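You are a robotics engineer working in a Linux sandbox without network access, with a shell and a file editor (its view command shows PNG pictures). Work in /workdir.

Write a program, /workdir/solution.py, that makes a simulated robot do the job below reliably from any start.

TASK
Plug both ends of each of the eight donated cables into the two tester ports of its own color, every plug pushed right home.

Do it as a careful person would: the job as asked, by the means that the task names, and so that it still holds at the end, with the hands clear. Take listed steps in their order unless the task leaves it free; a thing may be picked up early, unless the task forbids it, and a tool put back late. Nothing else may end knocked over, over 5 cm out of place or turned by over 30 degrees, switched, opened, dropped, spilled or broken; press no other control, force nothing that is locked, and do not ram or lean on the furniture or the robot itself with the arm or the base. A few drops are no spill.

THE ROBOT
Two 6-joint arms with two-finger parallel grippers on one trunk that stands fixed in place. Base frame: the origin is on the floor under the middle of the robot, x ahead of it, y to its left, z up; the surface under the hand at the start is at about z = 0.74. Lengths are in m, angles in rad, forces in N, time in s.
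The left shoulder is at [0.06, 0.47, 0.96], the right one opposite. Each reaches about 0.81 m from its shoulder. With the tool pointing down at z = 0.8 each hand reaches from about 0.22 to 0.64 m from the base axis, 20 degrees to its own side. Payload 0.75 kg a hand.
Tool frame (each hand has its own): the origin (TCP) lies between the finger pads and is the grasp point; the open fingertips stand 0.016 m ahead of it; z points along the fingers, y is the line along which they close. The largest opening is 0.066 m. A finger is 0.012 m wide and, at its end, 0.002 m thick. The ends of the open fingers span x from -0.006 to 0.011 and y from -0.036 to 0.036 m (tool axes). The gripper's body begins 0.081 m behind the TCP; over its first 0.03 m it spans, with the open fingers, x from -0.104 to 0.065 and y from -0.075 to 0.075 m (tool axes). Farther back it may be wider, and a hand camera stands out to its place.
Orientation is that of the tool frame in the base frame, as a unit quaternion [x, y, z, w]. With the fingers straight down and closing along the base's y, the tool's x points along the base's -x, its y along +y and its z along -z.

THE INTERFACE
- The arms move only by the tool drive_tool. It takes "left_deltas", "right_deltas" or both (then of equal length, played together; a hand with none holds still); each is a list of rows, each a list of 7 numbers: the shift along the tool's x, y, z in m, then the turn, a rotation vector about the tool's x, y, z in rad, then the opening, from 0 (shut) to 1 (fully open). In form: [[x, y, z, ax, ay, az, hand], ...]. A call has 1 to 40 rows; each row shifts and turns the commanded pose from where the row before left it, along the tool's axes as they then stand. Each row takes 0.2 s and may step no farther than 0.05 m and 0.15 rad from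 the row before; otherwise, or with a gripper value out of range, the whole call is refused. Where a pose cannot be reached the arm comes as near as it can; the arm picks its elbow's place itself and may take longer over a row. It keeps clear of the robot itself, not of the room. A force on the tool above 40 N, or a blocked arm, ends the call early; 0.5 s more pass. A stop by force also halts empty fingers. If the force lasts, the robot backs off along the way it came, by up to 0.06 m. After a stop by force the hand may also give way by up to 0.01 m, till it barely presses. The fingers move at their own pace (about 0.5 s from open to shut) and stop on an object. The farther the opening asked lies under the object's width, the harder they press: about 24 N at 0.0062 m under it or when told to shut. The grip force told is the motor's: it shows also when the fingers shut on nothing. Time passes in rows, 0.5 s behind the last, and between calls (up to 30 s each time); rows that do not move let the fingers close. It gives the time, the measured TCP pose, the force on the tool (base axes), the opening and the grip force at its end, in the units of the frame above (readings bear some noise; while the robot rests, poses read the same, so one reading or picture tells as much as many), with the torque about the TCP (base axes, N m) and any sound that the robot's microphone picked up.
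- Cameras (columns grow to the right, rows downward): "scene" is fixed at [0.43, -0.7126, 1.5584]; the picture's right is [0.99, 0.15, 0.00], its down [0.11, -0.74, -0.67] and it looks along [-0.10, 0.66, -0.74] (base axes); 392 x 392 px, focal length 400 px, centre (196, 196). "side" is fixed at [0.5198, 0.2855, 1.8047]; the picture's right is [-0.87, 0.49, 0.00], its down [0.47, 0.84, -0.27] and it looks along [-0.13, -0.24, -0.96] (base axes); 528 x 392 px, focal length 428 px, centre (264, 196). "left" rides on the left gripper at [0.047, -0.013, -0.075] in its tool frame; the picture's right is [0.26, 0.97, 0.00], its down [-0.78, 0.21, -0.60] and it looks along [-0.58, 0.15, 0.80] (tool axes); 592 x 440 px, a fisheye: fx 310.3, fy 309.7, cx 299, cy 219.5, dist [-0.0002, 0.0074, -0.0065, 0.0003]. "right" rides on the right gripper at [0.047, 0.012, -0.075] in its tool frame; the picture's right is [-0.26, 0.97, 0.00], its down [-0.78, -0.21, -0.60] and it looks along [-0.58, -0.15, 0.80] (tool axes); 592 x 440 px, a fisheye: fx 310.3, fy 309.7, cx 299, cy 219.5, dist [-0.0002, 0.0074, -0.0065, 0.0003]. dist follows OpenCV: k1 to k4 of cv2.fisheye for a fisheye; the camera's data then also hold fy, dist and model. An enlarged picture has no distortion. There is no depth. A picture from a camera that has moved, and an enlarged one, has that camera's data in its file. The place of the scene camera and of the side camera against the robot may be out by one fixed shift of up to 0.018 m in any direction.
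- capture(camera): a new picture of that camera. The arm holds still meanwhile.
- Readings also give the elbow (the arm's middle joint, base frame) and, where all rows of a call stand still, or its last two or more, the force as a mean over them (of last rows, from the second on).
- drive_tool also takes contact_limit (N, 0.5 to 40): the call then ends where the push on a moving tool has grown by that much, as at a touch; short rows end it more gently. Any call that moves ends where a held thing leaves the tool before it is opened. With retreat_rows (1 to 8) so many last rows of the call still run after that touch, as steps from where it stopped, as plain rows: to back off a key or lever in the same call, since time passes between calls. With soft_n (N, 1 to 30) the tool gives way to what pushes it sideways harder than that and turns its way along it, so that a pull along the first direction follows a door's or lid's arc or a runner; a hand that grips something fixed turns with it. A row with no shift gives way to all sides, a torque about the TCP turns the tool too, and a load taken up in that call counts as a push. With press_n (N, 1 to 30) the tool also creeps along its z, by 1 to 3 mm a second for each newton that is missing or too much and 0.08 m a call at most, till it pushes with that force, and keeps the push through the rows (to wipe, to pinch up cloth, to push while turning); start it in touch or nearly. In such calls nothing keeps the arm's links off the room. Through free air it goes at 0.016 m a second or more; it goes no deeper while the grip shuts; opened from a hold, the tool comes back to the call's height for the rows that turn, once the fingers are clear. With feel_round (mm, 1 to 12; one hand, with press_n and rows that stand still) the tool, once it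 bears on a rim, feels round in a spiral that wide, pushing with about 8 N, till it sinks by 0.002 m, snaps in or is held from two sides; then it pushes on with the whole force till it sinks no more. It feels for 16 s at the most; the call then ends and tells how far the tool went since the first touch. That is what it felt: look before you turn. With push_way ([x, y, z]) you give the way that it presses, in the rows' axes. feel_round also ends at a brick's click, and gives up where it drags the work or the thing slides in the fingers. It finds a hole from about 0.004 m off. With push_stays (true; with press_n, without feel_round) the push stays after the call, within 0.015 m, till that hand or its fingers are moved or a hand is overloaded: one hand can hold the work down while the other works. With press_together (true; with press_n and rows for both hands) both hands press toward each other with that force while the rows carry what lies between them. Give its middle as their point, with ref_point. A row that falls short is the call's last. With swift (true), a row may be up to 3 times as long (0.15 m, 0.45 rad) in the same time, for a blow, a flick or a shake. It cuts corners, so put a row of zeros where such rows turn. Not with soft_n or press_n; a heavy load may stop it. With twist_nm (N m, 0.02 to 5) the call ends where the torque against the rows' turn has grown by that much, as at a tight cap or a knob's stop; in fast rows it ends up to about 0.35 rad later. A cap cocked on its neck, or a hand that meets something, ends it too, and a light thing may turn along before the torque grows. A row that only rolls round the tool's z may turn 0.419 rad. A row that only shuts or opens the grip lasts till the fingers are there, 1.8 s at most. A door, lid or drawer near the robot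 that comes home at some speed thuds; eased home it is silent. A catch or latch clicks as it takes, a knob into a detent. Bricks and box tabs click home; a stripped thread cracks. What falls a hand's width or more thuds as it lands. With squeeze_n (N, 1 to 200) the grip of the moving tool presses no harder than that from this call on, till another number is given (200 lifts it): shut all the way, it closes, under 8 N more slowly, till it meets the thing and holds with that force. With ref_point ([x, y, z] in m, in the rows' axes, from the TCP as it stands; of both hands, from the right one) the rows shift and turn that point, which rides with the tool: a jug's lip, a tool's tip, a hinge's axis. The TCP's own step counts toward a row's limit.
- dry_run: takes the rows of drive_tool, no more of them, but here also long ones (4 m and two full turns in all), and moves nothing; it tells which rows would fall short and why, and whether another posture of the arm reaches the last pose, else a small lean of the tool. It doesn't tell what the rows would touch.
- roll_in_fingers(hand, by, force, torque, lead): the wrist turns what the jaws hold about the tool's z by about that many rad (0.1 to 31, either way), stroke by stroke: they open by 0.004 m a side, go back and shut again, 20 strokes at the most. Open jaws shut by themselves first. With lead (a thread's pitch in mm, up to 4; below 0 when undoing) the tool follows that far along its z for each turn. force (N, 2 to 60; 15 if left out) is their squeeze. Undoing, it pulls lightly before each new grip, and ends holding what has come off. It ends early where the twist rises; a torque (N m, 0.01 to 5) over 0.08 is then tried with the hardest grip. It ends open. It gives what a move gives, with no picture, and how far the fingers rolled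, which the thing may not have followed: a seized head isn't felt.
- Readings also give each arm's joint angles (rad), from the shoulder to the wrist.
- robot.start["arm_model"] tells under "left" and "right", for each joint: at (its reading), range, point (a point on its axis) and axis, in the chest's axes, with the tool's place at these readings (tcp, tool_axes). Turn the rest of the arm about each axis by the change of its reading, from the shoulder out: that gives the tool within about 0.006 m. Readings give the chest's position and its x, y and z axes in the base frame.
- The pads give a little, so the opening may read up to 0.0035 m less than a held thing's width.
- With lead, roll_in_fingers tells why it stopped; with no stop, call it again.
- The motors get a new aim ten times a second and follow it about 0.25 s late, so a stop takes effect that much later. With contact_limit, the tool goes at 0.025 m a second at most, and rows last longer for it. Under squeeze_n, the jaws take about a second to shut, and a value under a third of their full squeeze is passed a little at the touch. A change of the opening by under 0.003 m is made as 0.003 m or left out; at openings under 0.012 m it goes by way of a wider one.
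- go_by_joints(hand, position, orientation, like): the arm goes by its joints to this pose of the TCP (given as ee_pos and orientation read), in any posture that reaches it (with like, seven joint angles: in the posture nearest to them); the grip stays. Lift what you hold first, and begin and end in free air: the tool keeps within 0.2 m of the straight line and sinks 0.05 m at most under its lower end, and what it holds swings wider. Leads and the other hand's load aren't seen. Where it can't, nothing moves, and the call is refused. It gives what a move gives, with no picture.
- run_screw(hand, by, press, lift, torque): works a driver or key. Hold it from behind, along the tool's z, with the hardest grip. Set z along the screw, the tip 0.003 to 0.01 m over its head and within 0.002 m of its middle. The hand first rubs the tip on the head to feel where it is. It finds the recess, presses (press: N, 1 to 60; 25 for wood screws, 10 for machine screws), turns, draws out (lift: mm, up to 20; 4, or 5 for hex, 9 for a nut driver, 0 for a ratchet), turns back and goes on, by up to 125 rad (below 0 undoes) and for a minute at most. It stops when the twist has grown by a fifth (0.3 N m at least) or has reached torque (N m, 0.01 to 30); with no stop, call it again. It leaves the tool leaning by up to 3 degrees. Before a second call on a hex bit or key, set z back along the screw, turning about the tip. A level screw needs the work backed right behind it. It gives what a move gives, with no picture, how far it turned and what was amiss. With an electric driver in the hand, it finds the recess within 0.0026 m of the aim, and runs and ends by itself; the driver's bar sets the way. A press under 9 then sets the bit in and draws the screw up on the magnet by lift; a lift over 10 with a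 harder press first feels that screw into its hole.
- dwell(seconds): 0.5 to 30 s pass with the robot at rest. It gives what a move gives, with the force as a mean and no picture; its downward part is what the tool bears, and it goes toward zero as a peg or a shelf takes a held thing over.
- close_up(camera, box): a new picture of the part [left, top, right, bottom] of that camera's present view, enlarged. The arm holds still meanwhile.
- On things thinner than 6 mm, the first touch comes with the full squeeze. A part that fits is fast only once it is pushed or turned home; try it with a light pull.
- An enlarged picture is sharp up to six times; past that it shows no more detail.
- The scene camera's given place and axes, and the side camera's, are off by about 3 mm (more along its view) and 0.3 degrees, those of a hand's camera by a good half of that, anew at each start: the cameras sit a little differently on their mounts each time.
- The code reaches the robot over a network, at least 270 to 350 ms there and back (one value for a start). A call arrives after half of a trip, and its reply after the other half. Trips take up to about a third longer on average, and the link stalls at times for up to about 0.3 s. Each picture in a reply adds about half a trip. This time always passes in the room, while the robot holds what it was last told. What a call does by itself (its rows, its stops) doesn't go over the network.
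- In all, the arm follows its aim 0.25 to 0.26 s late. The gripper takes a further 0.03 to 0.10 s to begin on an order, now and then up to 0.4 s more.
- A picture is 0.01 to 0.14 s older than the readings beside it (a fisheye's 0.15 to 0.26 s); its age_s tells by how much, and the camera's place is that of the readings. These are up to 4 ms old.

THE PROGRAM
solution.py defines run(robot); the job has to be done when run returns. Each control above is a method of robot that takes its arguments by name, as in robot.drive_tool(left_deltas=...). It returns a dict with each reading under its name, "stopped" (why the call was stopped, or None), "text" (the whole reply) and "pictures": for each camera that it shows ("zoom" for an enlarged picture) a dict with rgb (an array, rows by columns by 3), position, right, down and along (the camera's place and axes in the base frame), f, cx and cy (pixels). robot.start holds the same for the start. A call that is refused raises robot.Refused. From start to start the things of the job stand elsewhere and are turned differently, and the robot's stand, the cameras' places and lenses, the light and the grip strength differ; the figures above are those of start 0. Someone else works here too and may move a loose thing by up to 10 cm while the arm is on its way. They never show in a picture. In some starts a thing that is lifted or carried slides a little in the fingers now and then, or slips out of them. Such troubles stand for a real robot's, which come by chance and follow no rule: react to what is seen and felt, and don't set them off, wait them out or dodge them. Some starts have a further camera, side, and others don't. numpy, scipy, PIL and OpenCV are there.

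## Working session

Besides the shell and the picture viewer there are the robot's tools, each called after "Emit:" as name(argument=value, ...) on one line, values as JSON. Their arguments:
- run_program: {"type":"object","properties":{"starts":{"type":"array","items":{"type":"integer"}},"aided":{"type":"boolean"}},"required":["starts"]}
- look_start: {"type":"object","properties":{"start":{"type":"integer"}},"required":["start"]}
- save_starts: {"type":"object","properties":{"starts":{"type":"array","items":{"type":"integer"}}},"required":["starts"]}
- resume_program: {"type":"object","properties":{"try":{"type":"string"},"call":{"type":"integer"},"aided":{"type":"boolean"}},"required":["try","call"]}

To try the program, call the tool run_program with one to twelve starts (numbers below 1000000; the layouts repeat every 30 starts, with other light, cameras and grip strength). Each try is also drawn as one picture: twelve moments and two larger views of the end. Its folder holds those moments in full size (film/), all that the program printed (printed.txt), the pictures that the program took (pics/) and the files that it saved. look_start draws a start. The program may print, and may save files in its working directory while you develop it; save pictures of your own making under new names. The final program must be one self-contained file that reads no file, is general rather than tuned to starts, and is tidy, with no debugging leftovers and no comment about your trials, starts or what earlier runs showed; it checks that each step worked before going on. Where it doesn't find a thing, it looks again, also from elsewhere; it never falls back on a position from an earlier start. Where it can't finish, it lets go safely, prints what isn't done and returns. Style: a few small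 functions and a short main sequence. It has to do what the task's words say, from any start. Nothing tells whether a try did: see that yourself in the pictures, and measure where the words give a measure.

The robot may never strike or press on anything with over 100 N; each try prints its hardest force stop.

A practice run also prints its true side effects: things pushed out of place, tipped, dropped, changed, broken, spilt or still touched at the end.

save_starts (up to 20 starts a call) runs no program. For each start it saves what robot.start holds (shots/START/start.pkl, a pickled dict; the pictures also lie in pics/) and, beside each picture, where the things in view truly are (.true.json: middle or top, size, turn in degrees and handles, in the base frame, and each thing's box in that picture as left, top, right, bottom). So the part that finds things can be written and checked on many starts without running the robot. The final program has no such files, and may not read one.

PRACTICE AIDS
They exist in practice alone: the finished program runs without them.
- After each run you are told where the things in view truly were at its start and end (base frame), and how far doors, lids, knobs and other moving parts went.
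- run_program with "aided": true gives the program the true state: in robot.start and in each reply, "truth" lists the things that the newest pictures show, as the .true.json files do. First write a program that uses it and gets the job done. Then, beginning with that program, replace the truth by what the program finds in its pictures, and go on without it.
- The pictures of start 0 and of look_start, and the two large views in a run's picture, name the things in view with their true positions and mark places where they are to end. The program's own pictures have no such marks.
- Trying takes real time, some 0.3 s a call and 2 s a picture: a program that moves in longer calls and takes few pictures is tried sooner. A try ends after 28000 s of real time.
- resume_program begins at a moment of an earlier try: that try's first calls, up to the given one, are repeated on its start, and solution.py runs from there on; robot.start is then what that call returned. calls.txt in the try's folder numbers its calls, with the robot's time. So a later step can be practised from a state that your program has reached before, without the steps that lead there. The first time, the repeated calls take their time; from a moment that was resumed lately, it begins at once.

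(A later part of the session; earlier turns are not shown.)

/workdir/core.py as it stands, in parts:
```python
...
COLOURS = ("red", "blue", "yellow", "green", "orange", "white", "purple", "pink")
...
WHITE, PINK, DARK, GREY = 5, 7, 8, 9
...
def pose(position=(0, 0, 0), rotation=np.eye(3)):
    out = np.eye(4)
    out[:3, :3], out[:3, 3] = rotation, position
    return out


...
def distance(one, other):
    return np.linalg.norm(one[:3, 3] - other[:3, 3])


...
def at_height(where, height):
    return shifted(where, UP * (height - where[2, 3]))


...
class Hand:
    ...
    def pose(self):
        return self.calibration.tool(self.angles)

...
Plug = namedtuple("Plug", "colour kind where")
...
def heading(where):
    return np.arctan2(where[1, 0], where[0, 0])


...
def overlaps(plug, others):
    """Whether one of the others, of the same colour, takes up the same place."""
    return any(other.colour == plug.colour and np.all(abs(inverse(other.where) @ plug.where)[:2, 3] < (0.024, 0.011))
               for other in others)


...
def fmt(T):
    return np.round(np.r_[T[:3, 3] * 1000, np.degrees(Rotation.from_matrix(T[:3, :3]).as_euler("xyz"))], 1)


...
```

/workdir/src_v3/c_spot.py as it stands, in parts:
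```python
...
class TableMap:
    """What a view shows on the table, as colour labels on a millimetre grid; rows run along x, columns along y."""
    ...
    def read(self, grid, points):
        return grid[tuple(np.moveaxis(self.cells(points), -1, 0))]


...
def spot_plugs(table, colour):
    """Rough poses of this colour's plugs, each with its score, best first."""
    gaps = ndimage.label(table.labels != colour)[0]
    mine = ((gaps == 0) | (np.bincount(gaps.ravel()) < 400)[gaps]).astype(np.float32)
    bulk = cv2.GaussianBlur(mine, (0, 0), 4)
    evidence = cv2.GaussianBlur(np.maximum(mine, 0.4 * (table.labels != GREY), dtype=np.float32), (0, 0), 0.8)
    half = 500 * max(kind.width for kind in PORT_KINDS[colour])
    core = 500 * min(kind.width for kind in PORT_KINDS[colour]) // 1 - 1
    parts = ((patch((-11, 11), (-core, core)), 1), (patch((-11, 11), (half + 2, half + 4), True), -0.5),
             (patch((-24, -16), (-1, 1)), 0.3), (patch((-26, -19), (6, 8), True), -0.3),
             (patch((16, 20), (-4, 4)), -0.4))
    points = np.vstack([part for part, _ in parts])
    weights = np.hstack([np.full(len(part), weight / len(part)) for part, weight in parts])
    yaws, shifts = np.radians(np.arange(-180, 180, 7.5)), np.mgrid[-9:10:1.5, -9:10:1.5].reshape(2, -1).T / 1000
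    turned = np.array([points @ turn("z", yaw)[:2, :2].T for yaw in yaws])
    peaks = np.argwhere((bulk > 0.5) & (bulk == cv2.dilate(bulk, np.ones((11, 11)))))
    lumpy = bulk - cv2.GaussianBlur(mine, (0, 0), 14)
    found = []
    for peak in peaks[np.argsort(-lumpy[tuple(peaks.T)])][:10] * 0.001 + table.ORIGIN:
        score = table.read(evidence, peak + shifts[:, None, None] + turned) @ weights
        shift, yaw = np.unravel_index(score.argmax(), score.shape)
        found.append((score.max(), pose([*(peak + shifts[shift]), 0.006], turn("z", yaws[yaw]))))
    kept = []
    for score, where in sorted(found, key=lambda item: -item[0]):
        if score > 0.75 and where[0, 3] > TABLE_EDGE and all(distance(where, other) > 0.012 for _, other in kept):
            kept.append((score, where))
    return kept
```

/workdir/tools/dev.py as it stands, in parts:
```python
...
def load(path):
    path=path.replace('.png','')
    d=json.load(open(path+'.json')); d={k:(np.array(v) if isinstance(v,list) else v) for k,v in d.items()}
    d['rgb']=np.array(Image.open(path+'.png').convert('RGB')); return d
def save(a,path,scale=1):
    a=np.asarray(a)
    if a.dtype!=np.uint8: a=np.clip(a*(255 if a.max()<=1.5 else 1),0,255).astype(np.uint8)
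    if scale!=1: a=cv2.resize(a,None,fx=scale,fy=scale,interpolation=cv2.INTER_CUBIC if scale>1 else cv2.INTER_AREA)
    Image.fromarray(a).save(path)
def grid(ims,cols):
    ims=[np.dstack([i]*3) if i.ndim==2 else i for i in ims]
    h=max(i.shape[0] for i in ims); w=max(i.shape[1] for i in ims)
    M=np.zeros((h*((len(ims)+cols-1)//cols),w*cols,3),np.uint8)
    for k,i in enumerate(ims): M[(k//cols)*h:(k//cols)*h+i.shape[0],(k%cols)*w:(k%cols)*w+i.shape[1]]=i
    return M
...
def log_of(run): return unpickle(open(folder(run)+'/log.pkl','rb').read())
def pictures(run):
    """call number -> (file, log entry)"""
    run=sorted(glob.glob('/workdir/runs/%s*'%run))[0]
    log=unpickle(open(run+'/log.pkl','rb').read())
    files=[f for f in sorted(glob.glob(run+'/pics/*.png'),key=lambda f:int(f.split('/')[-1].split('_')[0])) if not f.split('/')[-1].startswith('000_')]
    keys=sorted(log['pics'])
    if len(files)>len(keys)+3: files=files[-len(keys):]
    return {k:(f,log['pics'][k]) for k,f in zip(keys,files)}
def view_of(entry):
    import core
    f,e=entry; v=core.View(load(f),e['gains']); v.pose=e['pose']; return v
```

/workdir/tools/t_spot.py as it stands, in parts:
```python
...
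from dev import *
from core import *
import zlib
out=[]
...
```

```bash
cd /workdir && python3 - <<'EOF'
import re
s=open('src/c_spot.py').read()
s=s.replace('''    """Rough poses of this colour's plugs, each with its score, best first."""''','''    """Rough poses of this colour's plugs, each with its score, best first. One that is partly hidden scores less."""''')
s=s.replace('''    evidence = cv2.GaussianBlur(np.maximum(mine, 0.4 * (table.labels != GREY), dtype=np.float32), (0, 0), 0.8)
''','''    evidence = cv2.GaussianBlur(np.maximum(mine, OTHER * (table.labels != GREY) * (table.labels != DARK) + DK * (table.labels == DARK), dtype=np.float32), (0, 0), 0.8)
    hidden = cv2.blur(cv2.morphologyEx((table.labels == DARK).astype(np.float32), cv2.MORPH_OPEN, np.ones((15, 15))), (25, 25))
''')
s=s.replace('''        score = table.read(evidence, peak + shifts[:, None, None] + turned) @ weights
''','''        score = table.read(evidence, peak + shifts[:, None, None] + turned) @ weights - BACK * np.maximum(abs(yaws) - 1.9, 0)
''')
s=s.replace('''found.append((score.max(), pose(''','''found.append((score.max() - HID * table.read(hidden, peak), pose(''')
s=s.replace("score > 0.75","score > 0.6")
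s+="\n\nOTHER, DK, BACK, HID = 0.4, 0.4, 0, 0\n"
open('/tmp/spot_exp.py','w').write("from core import *\n"+s)
EOF
cat > tools/t_spot2.py <<'EOF'
import sys,re; sys.path[:0]=['/workdir','/workdir/tools','/tmp']
from dev import *
import spot_exp as S, zlib
from core import *
data=pickle.load(open('/workdir/v/spot.pkl','rb'))
S.OTHER,S.DK,S.BACK,S.HID=map(float,sys.argv[1:5])
res=[]; seen=set()
for run,k,c,where,ts in data:
    key=(run,c,tuple(np.round(where[:2,3]*200)))
    if key in seen: continue
    seen.add(key); sights=[]
    for v,tool,z in ts:
        t=S.TableMap.__new__(S.TableMap); t.labels=np.frombuffer(zlib.decompress(z),np.uint8).reshape(t.SHAPE)
        sights+=[(s,w,v) for s,w in S.spot_plugs(t,c) if abs(w[1,3]-tool[1])<0.25]
    kept=[]
    for s,w,v in sorted(sights,key=lambda x:-x[0]):
        if not overlaps(Plug(c,None,w),[Plug(c,None,o[1]) for o in kept]): kept.append((s,w,v))
    near=[x for x in kept if distance(at_height(x[1],0),at_height(where,0))<0.014]
    if not near: res.append((run,k,c,0,0,0,0,0)); continue
    s,w,v=near[0]; err=np.degrees((heading(w)-heading(where)+np.pi)%(2*np.pi)-np.pi)
    res.append((run,k,c,s,err,1000*distance(at_height(w,0),at_height(where,0)),kept[2][0] if len(kept)>2 else 0,v,kept[2][1][:2,3] if len(kept)>2 else None))
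print(sys.argv[1:],len(res),'missed',[(r[0][-2:],r[1],r[2]) for r in res if r[3]==0])
print(' flips',[(r[0][-2:],r[1],r[2],round(r[3],2),int(r[4])) for r in res if abs(r[4])>25])
for c in range(8):
    R=[r for r in res if r[2]==c and r[3]>0]
    print(' ',COLOURS[c],len(R),'true',np.round(np.percentile([r[3] for r in R],[0,5,20,50]),2),'third',[(r[0][-2:],r[7],round(r[6],2),np.round(1000*r[8]).astype(int).tolist()) for r in sorted(R,key=lambda r:-r[6])[:3] if r[6]>0])
EOF
(python3 tools/t_spot2.py 0.4 0.4 0 0 > /tmp/s1.txt; python3 tools/t_spot2.py 0.4 0.2 0.15 0.5 > /tmp/s3.txt) & (python3 tools/t_spot2.py 0.4 0.4 0.15 0.5 > /tmp/s2.txt; python3 tools/t_spot2.py 0.3 0.0 0.15 0.5 > /tmp/s4.txt); wait; cat /tmp/s[1-4].txt | sed 's/np.float[0-9]*//g; s/np.int64//g'
```

```text
['0.4', '0.4', '0', '0'] 370 missed [('39', 822, (3))]
 flips [('39', 109, (1), (1.0), -149), ('39', 784, (3), (0.88), 153), ('43', 139, (1), (1.02), -158), ('44', 827, (3), (0.98), 147), ('44', 843, (3), (0.99), 150)]
  red 24 true [1.04 1.09 1.19 1.27] third [('35', 58, (0.67), [-221, 341])]
  blue 65 true [0.98 1.02 1.06 1.18] third [('43', 120, (0.73), [-296, 468]), ('35', 240, (0.71), [-88, 243]), ('31', 248, (0.7), [-106, 322])]
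  yellow 38 true [1.05 1.06 1.19 1.22] third [('44', 154, (0.95), [-126, 185]), ('42', 226, (0.93), [-36, 308]), ('44', 220, (0.88), [-74, 120])]
  green 31 true [0.88 0.94 1.08 1.16] third []
  orange 92 true [1.01 1.1  1.2  1.23] third [('37', 1076, (0.68), [-92, -157]), ('37', 1125, (0.68), [-64, -112]), ('34', 952, (0.67), [-56, -102])]
  white 33 true [1.07 1.14 1.2  1.24] third [('45', 651, (0.89), [-20, -309]), ('45', 690, (0.88), [-21, -173]), ('42', 559, (0.86), [-25, -262])]
  purple 60 true [1.14 1.16 1.23 1.25] third [('41', 598, (0.73), [-87, -292]), ('37', 580, (0.7), [-65, -269]), ('34', 568, (0.69), [-106, -308])]
  pink 26 true [1.05 1.12 1.16 1.23] third [('44', 471, (0.76), [-43, -354]), ('42', 455, (0.73), [-78, -128]), ('34', 436, (0.73), [-134, -388])]
['0.4', '0.4', '0.15', '0.5'] 370 missed []
 flips [('43', 888, (4), (0.95), -159)]
  red 24 true [0.99 1.07 1.18 1.27] third [('35', 58, (0.62), [-218, 340])]
  blue 65 true [0.96 1.01 1.06 1.18] third [('43', 120, (0.73), [-296, 468]), ('35', 240, (0.71), [-88, 243]), ('31', 248, (0.7), [-51, 265])]
  yellow 38 true [1.05 1.06 1.19 1.22] third [('44', 154, (0.95), [-126, 185]), ('42', 226, (0.88), [-14, 171]), ('44', 220, (0.83), [-106, 113])]
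  green 32 true [0.84 0.91 1.05 1.15] third []
  orange 92 true [0.95 1.08 1.16 1.23] third [('37', 1125, (0.68), [-60, -106]), ('41', 1125, (0.66), [-74, -139]), ('37', 1076, (0.65), [-92, -157])]
  white 33 true [1.07 1.14 1.2  1.24] third [('45', 651, (0.89), [-20, -309]), ('45', 690, (0.87), [-23, -308]), ('42', 559, (0.86), [-25, -262])]
  purple 60 true [1.14 1.16 1.23 1.25] third [('37', 580, (0.7), [-65, -269]), ('41', 598, (0.7), [-110, -331]), ('34', 568, (0.69), [-106, -308])]
  pink 26 true [1.04 1.12 1.16 1.23] third [('44', 471, (0.75), [-106, -378]), ('34', 436, (0.72), [-111, -372]), ('36', 419, (0.71), [-138, -363])]
['0.4', '0.2', '0.15', '0.5'] 370 missed []
 flips []
  red 24 true [1.06 1.08 1.2  1.27] third []
  blue 65 true [0.98 1.03 1.1  1.19] third [('35', 240, (0.71), [-88, 243]), ('31', 248, (0.7), [-51, 265]), ('40', 276, (0.69), [-244, 387])]
  yellow 38 true [1.12 1.13 1.2  1.23] third [('44', 154, (0.95), [-126, 185]), ('42', 226, (0.94), [-36, 308]), ('44', 220, (0.83), [-106, 113])]
  green 32 true [0.97 1.03 1.08 1.18] third []
  orange 92 true [1.01 1.12 1.17 1.24] third [('37', 1125, (0.68), [-60, -106]), ('41', 1125, (0.66), [-74, -139]), ('37', 1076, (0.65), [-92, -157])]
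  white 33 true [1.15 1.15 1.21 1.24] third [('45', 651, (0.89), [-20, -309]), ('45', 690, (0.87), [-23, -308]), ('42', 559, (0.86), [-25, -262])]
  purple 60 true [1.14 1.2  1.24 1.25] third [('37', 580, (0.7), [-65, -269]), ('41', 598, (0.7), [-110, -331]), ('34', 568, (0.69), [-106, -308])]
  pink 26 true [1.05 1.13 1.2  1.25] third [('44', 471, (0.75), [-106, -378]), ('42', 498, (0.72), [-158, -246]), ('34', 436, (0.72), [-111, -372])]
['0.3', '0.0', '0.15', '0.5'] 370 missed []
 flips []
  red 24 true [1.12 1.16 1.23 1.27] third []
  blue 65 true [0.98 1.04 1.13 1.2 ] third [('35', 240, (0.72), [-19, 254]), ('39', 104, (0.71), [-90, 380]), ('31', 248, (0.7), [-51, 265])]
  yellow 38 true [1.19 1.2  1.23 1.25] third [('44', 158, (0.95), [-126, 185]), ('42', 226, (0.95), [-36, 308]), ('44', 220, (0.83), [-106, 113])]
  green 32 true [1.07 1.12 1.17 1.22] third [('39', 696, (0.61), [-97, -72])]
  orange 92 true [1.   1.14 1.2  1.25] third [('37', 1125, (0.68), [-60, -106]), ('41', 1125, (0.67), [-74, -139]), ('37', 1076, (0.65), [-92, -157])]
  white 33 true [1.16 1.17 1.22 1.25] third [('45', 651, (0.88), [-20, -309]), ('42', 559, (0.86), [-25, -262]), ('45', 690, (0.85), [-23, -308])]
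  purple 60 true [1.16 1.23 1.25 1.26] third [('34', 483, (0.74), [-174, -450]), ('35', 492, (0.72), [-187, -415]), ('41', 596, (0.72), [-86, -290])]
  pink 26 true [1.05 1.13 1.23 1.26] third [('42', 455, (0.79), [-78, -128]), ('44', 471, (0.75), [-106, -378]), ('34', 436, (0.73), [-83, -361])]
```

```bash
cd /workdir && python3 tools/t_spot2.py 0.3 0 0.15 0 > /tmp/s1.txt &  python3 /workdir/tools/t_spot2.py 0.3 0 0.0 0 > /tmp/s2.txt; wait; cat /tmp/s[1-2].txt | sed 's/np.float[0-9]*//g; s/np.int64//g' | cut -c1-200; cd /workdir; python3 - <<'EOF'
import sys; sys.path[:0]=['/workdir','/workdir/tools','/tmp']
from dev import *
import spot_exp as S
from core import *
S.OTHER,S.DK,S.BACK,S.HID=0.3,0,0.15,0
for run in ('027_start39','027_start40','027_start42','027_start41'):
    P=pictures(run)
    for k in [k for k in P if 22<k<30 and P[k][1]['kind']=='look'][:2]:
        t=S.TableMap(view_of(P[k])); print(run,k,[(round(s,2),fmt(w)[[0,1,5]]) for s,w in S.spot_plugs(t,1)])
EOF
```

```text
['0.3', '0', '0.15', '0'] 370 missed []
 flips []
  red 24 true [1.15 1.17 1.24 1.27] third [('45', 58, (0.66), [-184, 149]), ('35', 94, (0.65), [-51, 356])]
  blue 65 true [0.98 1.04 1.13 1.2 ] third [('35', 240, (0.73), [-18, 254]), ('39', 146, (0.73), [47, 402]), ('45', 365, (0.73), [-153, 161])]
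  yellow 38 true [1.19 1.2  1.23 1.25] third [('42', 226, (0.96), [-36, 308]), ('44', 158, (0.95), [-126, 185]), ('44', 220, (0.88), [-74, 120])]
  green 32 true [1.07 1.12 1.17 1.22] third [('42', 869, (0.72), [-107, -35]), ('39', 696, (0.61), [-97, -72])]
  orange 92 true [1.   1.14 1.2  1.25] third [('34', 952, (0.68), [-20, -80]), ('37', 1125, (0.68), [-60, -106]), ('41', 1125, (0.67), [-64, -107])]
  white 33 true [1.16 1.17 1.22 1.25] third [('45', 651, (0.88), [-20, -309]), ('31', 787, (0.86), [-16, -230]), ('42', 559, (0.86), [-25, -262])]
  purple 60 true [1.16 1.23 1.25 1.26] third [('35', 492, (0.74), [-187, -415]), ('34', 483, (0.74), [-174, -450]), ('37', 580, (0.72), [-94, -291])]
  pink 26 true [1.06 1.13 1.23 1.26] third [('42', 455, (0.9), [-78, -128]), ('44', 471, (0.75), [-136, -399]), ('37', 482, (0.74), [-80, -174])]
['0.3', '0', '0.0', '0'] 370 missed []
 flips []
  red 24 true [1.15 1.17 1.24 1.27] third [('45', 58, (0.66), [-184, 149]), ('35', 58, (0.65), [-221, 341]), ('35', 94, (0.64), [-56, 358])]
  blue 65 true [0.98 1.04 1.13 1.2 ] third [('39', 146, (0.92), [47, 402]), ('35', 240, (0.73), [-18, 254]), ('43', 120, (0.73), [-286, 476])]
  yellow 38 true [1.19 1.21 1.23 1.25] third [('42', 226, (0.96), [-36, 308]), ('44', 158, (0.95), [-126, 185]), ('44', 220, (0.89), [-17, 152])]
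  green 32 true [1.07 1.12 1.17 1.22] third [('42', 869, (0.72), [-107, -35]), ('39', 696, (0.61), [-97, -72])]
  orange 92 true [1.   1.19 1.23 1.25] third [('37', 1125, (0.68), [-62, -111]), ('34', 952, (0.68), [-20, -80]), ('37', 1076, (0.68), [-92, -157])]
  white 33 true [1.16 1.17 1.22 1.25] third [('45', 690, (0.9), [-21, -170]), ('45', 651, (0.88), [-20, -309]), ('31', 787, (0.86), [-16, -230])]
  purple 60 true [1.16 1.23 1.25 1.26] third [('35', 492, (0.74), [-187, -415]), ('34', 356, (0.74), [-94, -427]), ('34', 483, (0.74), [-174, -450])]
  pink 26 true [1.06 1.13 1.23 1.26] third [('42', 455, (0.9), [-78, -128]), ('44', 471, (0.78), [-124, -394]), ('37', 482, (0.74), [-80, -174])]
027_start39 25 [(np.float64(0.96), array([-37. , 397.5, -45. ])), (np.float64(0.95), array([-52. , 356.5, -37.5]))]
027_start39 27 [(np.float64(1.01), array([-53. , 356.5, -37.5])), (np.float64(0.87), array([-28., 402.,   0.]))]
027_start40 25 [(np.float64(1.17), array([-64.5, 320. ,   0. ])), (np.float64(1.11), array([-71.5, 365. ,   0. ]))]
027_start40 27 [(np.float64(1.28), array([-67., 320.,   0.])), (np.float64(1.17), array([-74., 365.,   0.]))]
027_start42 25 [(np.float64(0.98), array([-86.5, 335. , -22.5])), (np.float64(0.98), array([-75.5, 372.5, -37.5]))]
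027_start42 27 [(np.float64(1.11), array([-89.5, 335. , -22.5])), (np.float64(1.01), array([-76. , 373.5, -37.5]))]
027_start41 25 [(np.float64(1.1), array([-35.5, 271. ,  -7.5])), (np.float64(1.09), array([-37.5, 317. ,   0. ]))]
027_start41 27 [(np.float64(1.23), array([-40. , 271. ,  -7.5])), (np.float64(1.18), array([-41., 317.,   0.]))]
```

```bash
cd /workdir && python3 - <<'EOF'
import sys; sys.path[:0]=['/workdir','/workdir/tools']
from dev import *
from core import *
P=pictures('027_start31'); L=log_of('027_start31')
ims=[]
for k in (25,[k for k in P if k>62 and P[k][1]['kind']=='look'][0]):
    w=[d['width'] for d in L['drives'] if d['call']<k][-1]; print(k,w,P[k][1]['side'])
    im=np.array(Image.open(P[k][0]).convert('RGB')); im=(255*(im/255.)**0.5).astype(np.uint8); im=cv2.resize(im,None,fx=1.6,fy=1.6)
    for u in range(0,592,50): cv2.putText(im,str(u),(int(u*1.6),12),0,0.4,(0,255,255)); cv2.line(im,(int(u*1.6),0),(int(u*1.6),704),(0,255,255),1) if u%100==0 else 0
    for v in range(0,440,50): cv2.putText(im,str(v),(0,int(v*1.6)),0,0.4,(0,255,255)); cv2.line(im,(0,int(v*1.6)),(950,int(v*1.6)),(0,255,255),1) if v%100==0 else 0
    ims.append(im)
save(grid(ims,2),'v/a.png')
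EOF
ls runs/027_start31/film | head -20
```

```text
25 0.066 left
68 0.0158 left
00_0s.png
01_51s.png
02_111s.png
03_177s.png
04_276s.png
05_427s.png
06_655s.png
07_807s.png
08_996s.png
09_1228s.png
10_1597s.png
11_1944s.png
```

View /workdir/v/a.png

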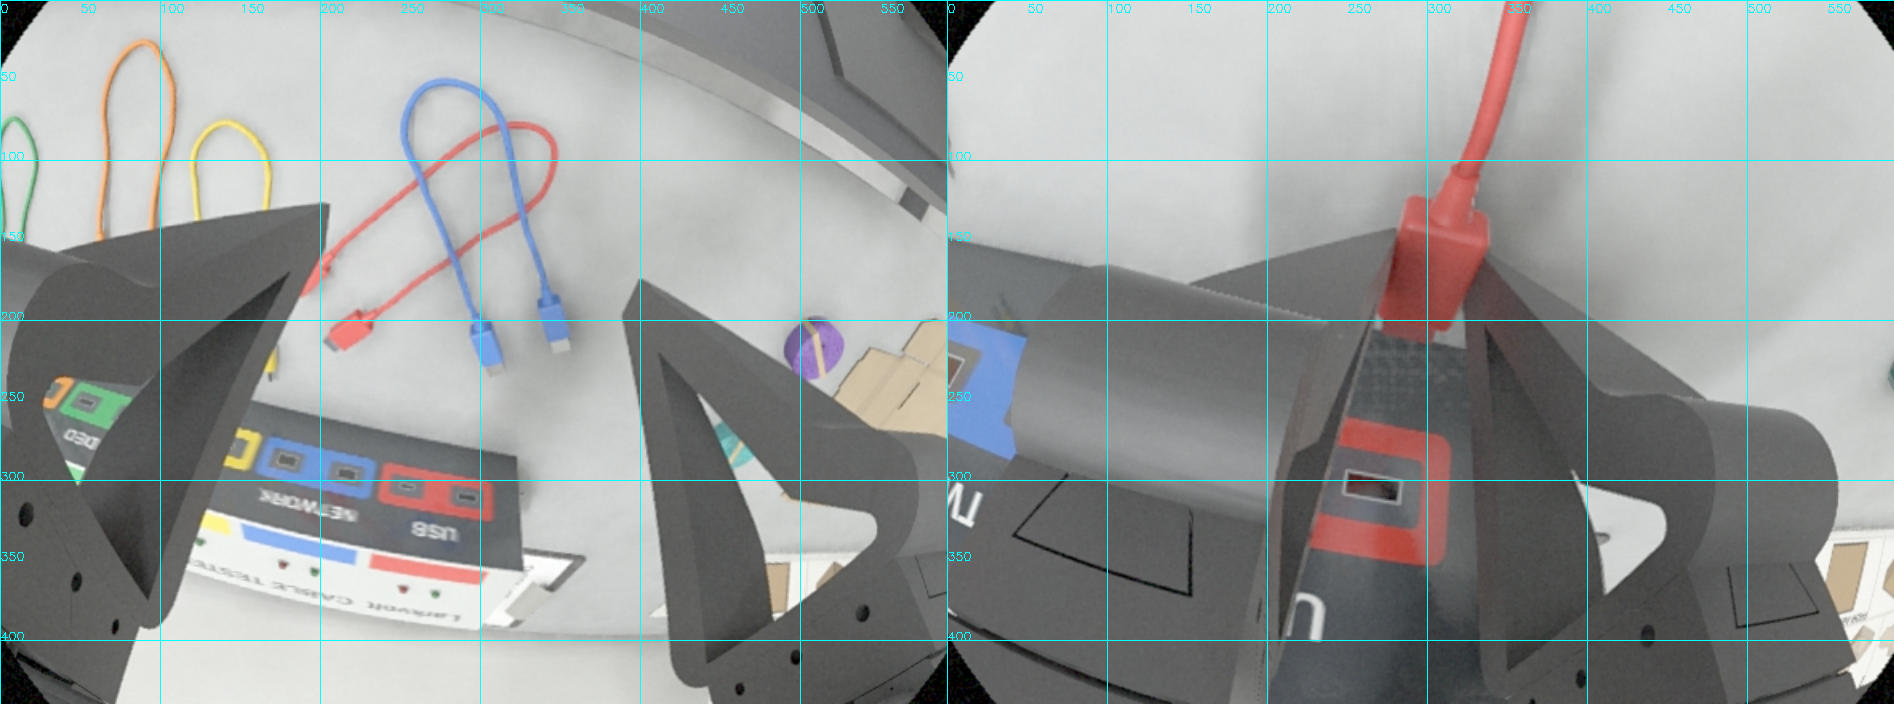

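```bash
cd /workdir && ls && wc -l src/*.py && cat src/a_base.py src/c_kin.py src/d_hand.py
```

```text
__pycache__
core.py
frozen
pics
runs
shots
solution.py
src
src_v1
src_v2
src_v3
start0
tools
v
  160 src/a_base.py
  126 src/b_tester.py
   87 src/c_kin.py
  115 src/c_plug.py
   70 src/c_spot.py
  208 src/d_hand.py
  106 src/e_plan.py
  267 src/f_act.py
  297 src/g_job.py
   79 src/y_dev.py
 1515 total
"""Plug both ends of eight cables into the tester ports of their own colour.

All work is done in the tester's frame: origin on the table under the middle of the port face,
x into the tester, y to the left, z up. Each hand camera finds its own pose from the printed face,
which corrects the arm's readings.
"""
from collections import Counter, namedtuple
from itertools import chain

import cv2
import numpy as np
from scipy import ndimage
from scipy.spatial.transform import Rotation

COLOURS = ("red", "blue", "yellow", "green", "orange", "white", "purple", "pink")
HUES = (1, 222, 46, 133, 21, None, 267, 333)
WHITE, PINK, DARK, GREY = 5, 7, 8, 9

TABLE_Z, TABLE_EDGE = 0.74, -0.3
FACE_HALF_LENGTH, FACE_BOTTOM, FACE_TOP = 0.378, 0.0012, 0.1088
PANEL_PITCH, PORT_OFFSET, PORT_Z = 0.09, 0.0225, 0.0515
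PANEL_HALF, BEZEL_HALF = (0.0421, 0.01826), (0.0127, 0.0096)


# ---------------------------------------------------------------- geometry

def pose(position=(0, 0, 0), rotation=np.eye(3)):
    out = np.eye(4)
    out[:3, :3], out[:3, 3] = rotation, position
    return out


def turn(axis, angle):
    return Rotation.from_euler(axis, angle).as_matrix()


def twist(six):
    return pose(six[:3], Rotation.from_rotvec(six[3:6]).as_matrix())


def untwist(matrix):
    return np.r_[matrix[:3, 3], Rotation.from_matrix(matrix[:3, :3]).as_rotvec()]


def inverse(matrix):
    return pose(-matrix[:3, 3] @ matrix[:3, :3], matrix[:3, :3].T)


def carry(matrix, points):
    return np.asarray(points) @ matrix[:3, :3].T + matrix[:3, 3]


def unit(vectors):
    return vectors / np.maximum(np.linalg.norm(vectors, axis=-1, keepdims=True), 1e-12)


def distance(one, other):
    return np.linalg.norm(one[:3, 3] - other[:3, 3])


def panel_y(colour):
    return (3.5 - colour) * PANEL_PITCH


def slopes(function, x):
    at = function(x)
    return at, np.transpose([(function(x + 1e-6 * e) - at) / 1e-6 for e in np.eye(len(x))])


def robust_fit(residuals, prior, scale, x, rounds=5):
    """Gauss-Newton from x with a Cauchy loss and a prior covariance about zero; gives the result and its covariance."""
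    stiffness = np.linalg.inv(prior)
    for _ in range(rounds):
        r, jac = slopes(residuals, x)
        weight = 1 / (scale ** 2 + r ** 2)
        normal = jac.T @ (jac * weight[:, None]) + stiffness
        x = x - np.linalg.solve(normal, jac.T @ (weight * r) + stiffness @ x)
    return x, np.linalg.inv(normal)


def spread(*sigmas):
    return np.diag(np.hstack(sigmas) ** 2)


# ---------------------------------------------------------------- pictures

class View:
    """A colour-balanced picture with its lens and its pose."""

    def __init__(self, picture, gains=None):
        axes = np.array([picture["right"], picture["down"], picture["along"]], float).T
        self.read = pose(picture["position"], Rotation.from_matrix(axes).as_matrix())
        self.pose = self.read
        self.focal = np.array([picture["f"], picture.get("fy", picture["f"])], float)
        self.centre = np.array([picture["cx"], picture["cy"]]) - 0.5
        self.dist = np.array(picture["dist"]) if picture.get("model") == "fisheye" else None
        raw = np.asarray(picture["rgb"], np.float32) / 255
        self.gains = grey_gains(raw) if gains is None else gains
        self.rgb = np.minimum(raw * self.gains, np.float32(self.gains.min()))
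        self.size = np.array(raw.shape[1::-1])

    def bend(self, angle):
        return 1 + sum(k * angle ** (2 * i + 2) for i, k in enumerate(self.dist))

    def project(self, points, at=None):
        at = self.pose if at is None else at
        d = (np.asarray(points) - at[:3, 3]) @ at[:3, :3]
        if self.dist is None:
            return d[..., :2] / np.maximum(d[..., 2:], 1e-4) * self.focal + self.centre
        radius = np.maximum(np.hypot(d[..., 0], d[..., 1]), 1e-9)
        angle = np.minimum(np.arctan2(radius, d[..., 2]), 1.5)
        return d[..., :2] * (angle * self.bend(angle) / radius)[..., None] * self.focal + self.centre

    def hit(self, pixels, height):
        """Where the rays through these pixels meet the level plane at this height."""
        flat = (np.asarray(pixels, float) - self.centre) / self.focal
        if self.dist is not None:
            radius = np.maximum(np.linalg.norm(flat, axis=-1, keepdims=True), 1e-9)
            flat = flat * np.tan(radius / self.bend(radius)) / radius
        rays = np.concatenate([flat, np.ones_like(flat[..., :1])], -1) @ self.pose[:3, :3].T
        return self.pose[:3, 3] + rays * (height - self.pose[2, 3]) / rays[..., 2:]

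    def inside(self, pixels, margin=2):
        return np.all((pixels >= margin) & (pixels <= self.size - 1 - margin), axis=-1)

    def sample(self, pixels, image=None, how=cv2.INTER_LINEAR):
        pixels = np.asarray(pixels, np.float32)
        return cv2.remap(self.rgb if image is None else image, pixels[..., 0], pixels[..., 1], how)


def grey_gains(rgb):
    top, low = rgb.max(2), rgb.min(2)
    grey = rgb[(low > 0.7 * top) & (top > 0.3) & (top < 0.93)]
    if len(grey) < 500:
        return np.ones(3, np.float32)
    tint = np.median(grey / grey.mean(1, keepdims=True), axis=0)
    return (1 / tint).astype(np.float32)


def classify(rgb):
    """Gives each pixel a cable colour, DARK or GREY. White is left to the caller: it depends on the surroundings."""
    hue, saturation, value = np.moveaxis(cv2.cvtColor(np.ascontiguousarray(rgb), cv2.COLOR_RGB2HSV), -1, 0)
    labels = np.where(value < 0.3, DARK, GREY).astype(np.uint8)
    vivid = saturation * value > 0.09
    for colour, (below, above, least) in {0: (12, 9, 0.45), 1: (20, 17, 0.35), 2: (11, 18, 0.42), 3: (25, 22, 0.3),
                                          4: (10, 12, 0.52), 6: (20, 22, 0.3), 7: (25, 14, 0.17)}.items():
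        off = (hue - HUES[colour] + 180) % 360 - 180
        labels[vivid & (off > -below) & (off < above) & (saturation > least)] = colour
    return labels


def find_steps(signal, width):
    """Strength and sub-sample place of each falling step along the rows of signal."""
    kernel = np.r_[np.ones(width), 0, -np.ones(width)] / width
    drop = ndimage.correlate1d(signal, kernel, axis=1, mode="nearest")
    before, after = np.roll(drop, 1, 1), np.roll(drop, -1, 1)
    peak = (drop >= before) & (drop > after)
    peak[:, :width + 1] = peak[:, -width - 1:] = False
    shift = 0.5 * (before - after) / np.minimum(before + after - 2 * drop, -1e-6)
    return np.where(peak, drop, 0), np.arange(signal.shape[1]) + np.clip(shift, -0.5, 0.5)


# ---------------------------------------------------------------- kinematics

class Chain:
    """The six moving joints of an arm, in the base frame."""

    def __init__(self, start, side):
        model = start["arm_model"][side]
        self.used = [i for i, axis in enumerate(model["axis"]) if np.any(axis)]
        chest = pose(start["chest position"], np.array(start["chest axes"]).T)
        self.home, self.limits = np.array(model["at"])[self.used], np.array(model["range"])[self.used]
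        self.axes = unit(np.array(model["axis"])[self.used] @ chest[:3, :3].T)
        self.points = carry(chest, np.array(model["point"])[self.used])
        self.tool = chest @ pose(model["tcp"], Rotation.from_matrix(np.array(model["tool_axes"]).T).as_matrix())

    def forward(self, angles):
        """The tool's pose and its Jacobian (shift, then turn, in base axes)."""
        moved, axes, points = np.eye(4), [], []
        turns = Rotation.from_rotvec(self.axes * (angles - self.home)[:, None]).as_matrix()
        for axis, point, rotation in zip(self.axes, self.points, turns):
            axes.append(moved[:3, :3] @ axis)
            points.append(carry(moved, point))
            moved = moved @ pose(point - rotation @ point, rotation)
        tool = moved @ self.tool
        return tool, np.vstack([np.cross(axes, tool[:3, 3] - points).T, np.transpose(axes)])

    def solve(self, target, angles):
        """Joint angles near the given ones for a tool pose, and how far they miss it."""
        for _ in range(25):
            tool, jac = self.forward(angles)
            error = np.r_[target[:3, 3] - tool[:3, 3], Rotation.from_matrix(target[:3, :3] @ tool[:3, :3].T).as_rotvec()]
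            miss = np.linalg.norm(error * (1, 1, 1, 0.2, 0.2, 0.2))
            if miss < 2e-6:
                break
            step = np.linalg.solve(jac.T @ jac + 1e-5 * np.eye(6), jac.T @ error)
            angles = np.clip(angles + step * min(1, 0.4 / max(abs(step).max(), 1e-9)), *self.limits.T)
        return angles, miss


class Calibration:
    """Learns, from every picture of the tester, how an arm's readings are off.

    The errors are the base's place in the tester's frame, an offset of each joint and the camera's seat.
    """

    def __init__(self, chain, view):
        self.chain, self.base = chain, view.pose @ inverse(view.read)
        self.errors = np.zeros(18)
        self.doubt = spread([0.04] * 3, [0.1] * 3, [0.015, 0.015, 0.015, 0.06, 0.04, 0.04], [0.0017] * 3, [0.003] * 3)

    def origin(self):
        return self.base @ twist(self.errors[:6])

    def tool(self, angles, errors=None):
        """Where the tool truly stands, in the tester's frame, at these joint readings."""
        errors = self.errors if errors is None else errors
        return self.base @ twist(errors[:6]) @ self.chain.forward(angles + errors[6:12])[0]

    def angles(self, tool, near):
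        """The joint readings that put the tool there, and how far they miss it."""
        angles, miss = self.chain.solve(inverse(self.origin()) @ tool, near + self.errors[6:12])
        return angles - self.errors[6:12], miss

    def camera(self, view, angles, errors=None):
        errors = self.errors if errors is None else errors
        return self.tool(angles, errors) @ twist(errors[12:]) @ inverse(self.chain.forward(angles)[0]) @ view.read

    def learn(self, view, angles):
        """Sets the view's pose, from the tester's face if it shows; tells whether it did."""
        self.doubt[6:12, 6:12] += spread([0.0002] * 6)
        view.pose = expected = self.camera(view, angles)
        _, jac = slopes(lambda x: untwist(inverse(expected) @ self.camera(view, angles, x)), self.errors)
        prior = jac @ self.doubt @ jac.T + spread([0.0004] * 3, [0.0015] * 3)
        for search in (np.trace(prior[:3, :3]) > 0.003 ** 2, True):
            view.pose = expected
            if search:
                snap_face(view, 50)
            step, doubt, agree = track_face(view, expected, prior, (10, 6, 4, 3, 2, 2) if search else (5, 3, 2))
            self.last = (agree, step, step @ np.linalg.solve(prior, step))
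            if agree >= 25 and step @ np.linalg.solve(prior, step) < 60:
                gain = self.doubt @ jac.T @ np.linalg.inv(prior)
                self.errors = self.errors + gain @ step
                self.doubt = self.doubt - gain @ (prior - doubt) @ gain.T
                return True
        view.pose = expected
        return False


# ---------------------------------------------------------------- the arms

FULL_OPENING, TRAVEL_Z = 0.066, 0.1
FINGERS_DOWN = np.diag([-1.0, 1.0, -1.0])
FORWARD, UP = np.array([1.0, 0, 0]), np.array([0, 0, 1.0])
READY = np.array([0.3, 0.2, 1.4, 0, 1.2, 0.3])
STIFFNESS = np.array([80, 230, 220, 60, 60, 20.0])
FRICTION = np.array([0.005, 0.013, 0.009, 0.004, 0.004, 0.004])
SAG = np.array([0, -0.006, 0, 0, 0, 0])
RUN_UP = np.array([0.016, 0.044, 0.028, 0.016, 0.016, 0.016])
PAD = np.array([0.003, 0, 0.0135])
FINGER_TIPS = np.array([(x, y, 0.0175) for x in (0.001, 0.008) for y in (-0.012, 0.012)])
HAND_POINTS = np.array([(x, y, -0.081) for x in np.linspace(-0.104, 0.065, 18) for y in (-0.075, 0, 0.075)]
                       + [(0.001 - 0.027 * t, y * (0.016 + 0.019 * t), 0.0175 - 0.072 * t)
                          for t in np.linspace(0.15, 1, 9) for y in (-1, 1)])
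GUARD_POINTS = np.array([(0.068 * t * k, y * (0.047 + 0.033 * min(1, 1.3 * t)) * (1 - 0.75 * k * t), 0.015 - 0.096 * t - back)
                         for t in np.linspace(0, 1, 7) for y in (-1, 1) for k in (0, 1) for back in (0, 0.02)]
                        + [(0.04, 0, -0.14)])
STAND_FRONT, STAND_TOP = 0.181, 0.843


class Setback(Exception):
    """A step didn't work out; the hand lets go and the job goes on from a fresh look."""


class Mirage(Setback):
    """What was taken for a plug from afar isn't there."""


def tool_pose(position, yaw=0.0, tilt=0.0):
    """The fingers point down, leaning forward by tilt, with the camera behind them."""
    return pose(position, turn("z", yaw) @ turn("y", -tilt) @ FINGERS_DOWN)


def shifted(where, shift):
    return pose(shift) @ where


def at_height(where, height):
    return shifted(where, UP * (height - where[2, 3]))


def is_clear(tool):
    """Whether the hand keeps off the tester and the table."""
    x, y, z = carry(tool, HAND_POINTS).T
    return z.min() > 0.004 and not np.any((x > -0.003) & (z < FACE_TOP + 0.003) & (abs(y) < FACE_HALF_LENGTH + 0.01))


def is_off_stand(read):
    """Whether the robot lets the hand come to this pose (base frame), so near to its own stand."""
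    x, _, z = carry(read, GUARD_POINTS).T
    return not np.any((x < STAND_FRONT) & (z < STAND_TOP))


def is_upright(angles):
    """Whether the wrist is bent its usual way."""
    return angles[4] > 0.18 and abs(angles[3]) < (1.1 if angles[2] > 2.2 else 1.7)


class Hand:
    """One arm, its camera and the plug that it holds.

    Poses are in the tester's frame, but for read and aim, which are the robot's own, and held, which is in the tool's.
    """

    def __init__(self, robot, side):
        self.robot, self.side, self.chain = robot, side, Chain(robot.start, side)
        self.sign = 1 if side == "left" else -1
        self.snapped = self.parked = False
        self.plug = self.held = None
        self.bias = 0.0003
        self.take(robot.start)
        self.aim, self.opening = self.read, FULL_OPENING
        self.view, self.seen_from = View(robot.start["pictures"][side]), self.angles
        locate_tester(self.view)
        self.calibration = Calibration(self.chain, self.view)
        self.calibration.learn(self.view, self.angles)

    def take(self, reply):
        self.reply = reply
        self.read = pose(reply[self.side + "_ee_pos"], Rotation.from_quat(reply[self.side + "_orientation"]).as_matrix())
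        self.angles = self.chain.solve(self.read, np.array(reply[self.side + "_joint angles"])[self.chain.used])[0]
        self.width, self.wrench = reply[self.side + "_width"], np.r_[reply[self.side + "_force"], reply[self.side + "_torque"]]
        self.snapped |= any(line.startswith("heard") and "snap" in line for line in reply["text"].splitlines())

    @property
    def pose(self):
        return self.calibration.tool(self.angles)

    def angles_for(self, target, near=None):
        return self.calibration.angles(target, self.angles if near is None else near)[0]

    def effort(self, tool):
        """How hard a pose is to work in: chiefly the joints' friction as a force at the tool."""
        if not is_clear(tool):
            return np.inf
        angles, miss = self.calibration.angles(tool, READY)
        read, jac = self.chain.forward(angles)
        if miss > 1e-4 or not is_upright(angles) or not is_off_stand(read) or angles[2] > 2.8 or abs(angles[5]) > 2.9:
            return np.inf
        levers = np.linalg.norm(np.linalg.pinv(jac)[:, :3], axis=1)
        return levers @ (STIFFNESS * FRICTION) + 30 * max(0, 0.45 - angles[4])

    def drive(self, steps, **options):
        """Gives the reason if the move was stopped."""
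        self.parked = False
        for first in range(0, len(steps), 40):
            rows = [[float(v) for v in (*step, self.opening / FULL_OPENING)] for step in steps[first:first + 40]]
            self.take(self.robot.drive_tool(**{self.side + "_deltas": rows}, **options))
            for row in rows:
                self.aim = self.aim @ twist(row)
            if self.reply["stopped"]:
                self.aim = self.read
                break
        return self.reply["stopped"]

    def command(self, *postures, stride=0.025, rest=1, **options):
        """Sends the tool along straight lines through the poses of these joint angles."""
        now, steps = self.aim, []
        for angles in postures:
            target = self.chain.forward(angles)[0]
            shift, spin = target[:3, 3] - now[:3, 3], untwist(inverse(now) @ target)[3:]
            count = int(max(np.linalg.norm(shift) / stride, np.linalg.norm(spin) / 0.1)) + 1
            for i in range(count):
                axes = now[:3, :3] @ Rotation.from_rotvec(spin * i / count).as_matrix()
                steps.append(np.r_[shift @ axes, spin] / count)
            now = target
        return self.drive(steps + [np.zeros(6)] * rest, **options)

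    def follow(self, *postures, **options):
        if self.command(*postures, **options):
            raise Setback(self.reply["stopped"])

    def move(self, *targets, **options):
        """Goes through these poses to within some millimetres, leading each joint by its usual friction."""
        last, postures = self.angles, []
        for target in targets:
            angles = self.angles_for(target, last)
            postures.append(angles + SAG + FRICTION * np.clip((angles - last) / 0.004, -1, 1))
            last = angles
        self.follow(*postures, **options)
        if self.misses(targets[-1]) > 0.008:  #DEV
            print("   missed by %.0f" % (1000 * self.misses(targets[-1])), LOG["calls"])  #DEV
        if self.misses(targets[-1]) > 0.025:
            raise Setback("the arm fell short")

    def bring(self, *places, stride=0.015):
        """Takes the held plug through these poses."""
        self.move(*(place @ inverse(self.held) for place in places), stride=stride)

    def straighten(self, target):
        """Goes to target by the joints, into the usual posture."""
        angles = self.angles_for(target, READY)
        tool, like = self.chain.forward(angles)[0], np.zeros(7)
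        like[self.chain.used] = angles
        self.take(self.robot.go_by_joints(hand=self.side, position=tool[:3, 3].tolist(), like=like.tolist(),
                                          orientation=Rotation.from_matrix(tool[:3, :3]).as_quat().tolist()))
        self.aim = tool
        self.travel(target)

    def travel(self, target):
        """Goes to target over everything that lies or hangs in front of the tester.

        What it misses by in free air shows how the robot's commanded pose has drifted from aim.
        """
        self.move(*(at_height(end, TRAVEL_Z) for end in (self.pose, target) if end[2, 3] < TRAVEL_Z - 0.02), target)
        drift = self.angles - self.angles_for(target)
        self.aim = self.chain.forward(self.chain.solve(self.aim, self.angles)[0] + 0.4 * drift)[0]

    def misses(self, target):
        return np.linalg.norm(untwist(inverse(target) @ self.pose) * (1, 1, 1, 0.04, 0.04, 0.04))

    def arrive(self, target, way, tolerance, tries=4):
        """Comes to target along way, again and again, till the joints' friction is made up for.

        Gives the joint lead that does so.
        """
        goal = self.angles_for(target)
        signs = np.sign(self.angles_for(shifted(target, 0.003 * way), goal) - goal)
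        lead, run_up = SAG + FRICTION * signs, RUN_UP * signs
        for _ in range(tries):
            self.follow(goal + lead - run_up, goal + lead, stride=0.01, soft_n=30)
            lead = lead + goal - self.angles
            if self.misses(target) < tolerance:
                break
        return lead

    def grip(self, opening):
        self.opening = opening
        self.drive([np.zeros(6)] * 3)

    def look(self):
        self.view, self.seen_from = View(self.robot.capture(camera=self.side)["pictures"][self.side]), self.angles
        self.calibration.learn(self.view, self.angles)
        return self.view

    def look_at(self, point, half):
        """An enlarged picture of what lies within half (m) of the point."""
        view = self.view
        camera = self.pose @ inverse(self.calibration.tool(self.seen_from)) @ view.pose
        size = min(half * view.focal[0] / np.linalg.norm(point - camera[:3, 3]), 200)
        centre = np.clip(view.project(point, camera), size, view.size - size)
        box = [int(v) for v in np.r_[centre - size, centre + size]]
        zoom = View(self.robot.close_up(camera=self.side, box=box)["pictures"]["zoom"], view.gains)
        zoom.pose = self.calibration.camera(zoom, self.angles)
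        return zoom
```

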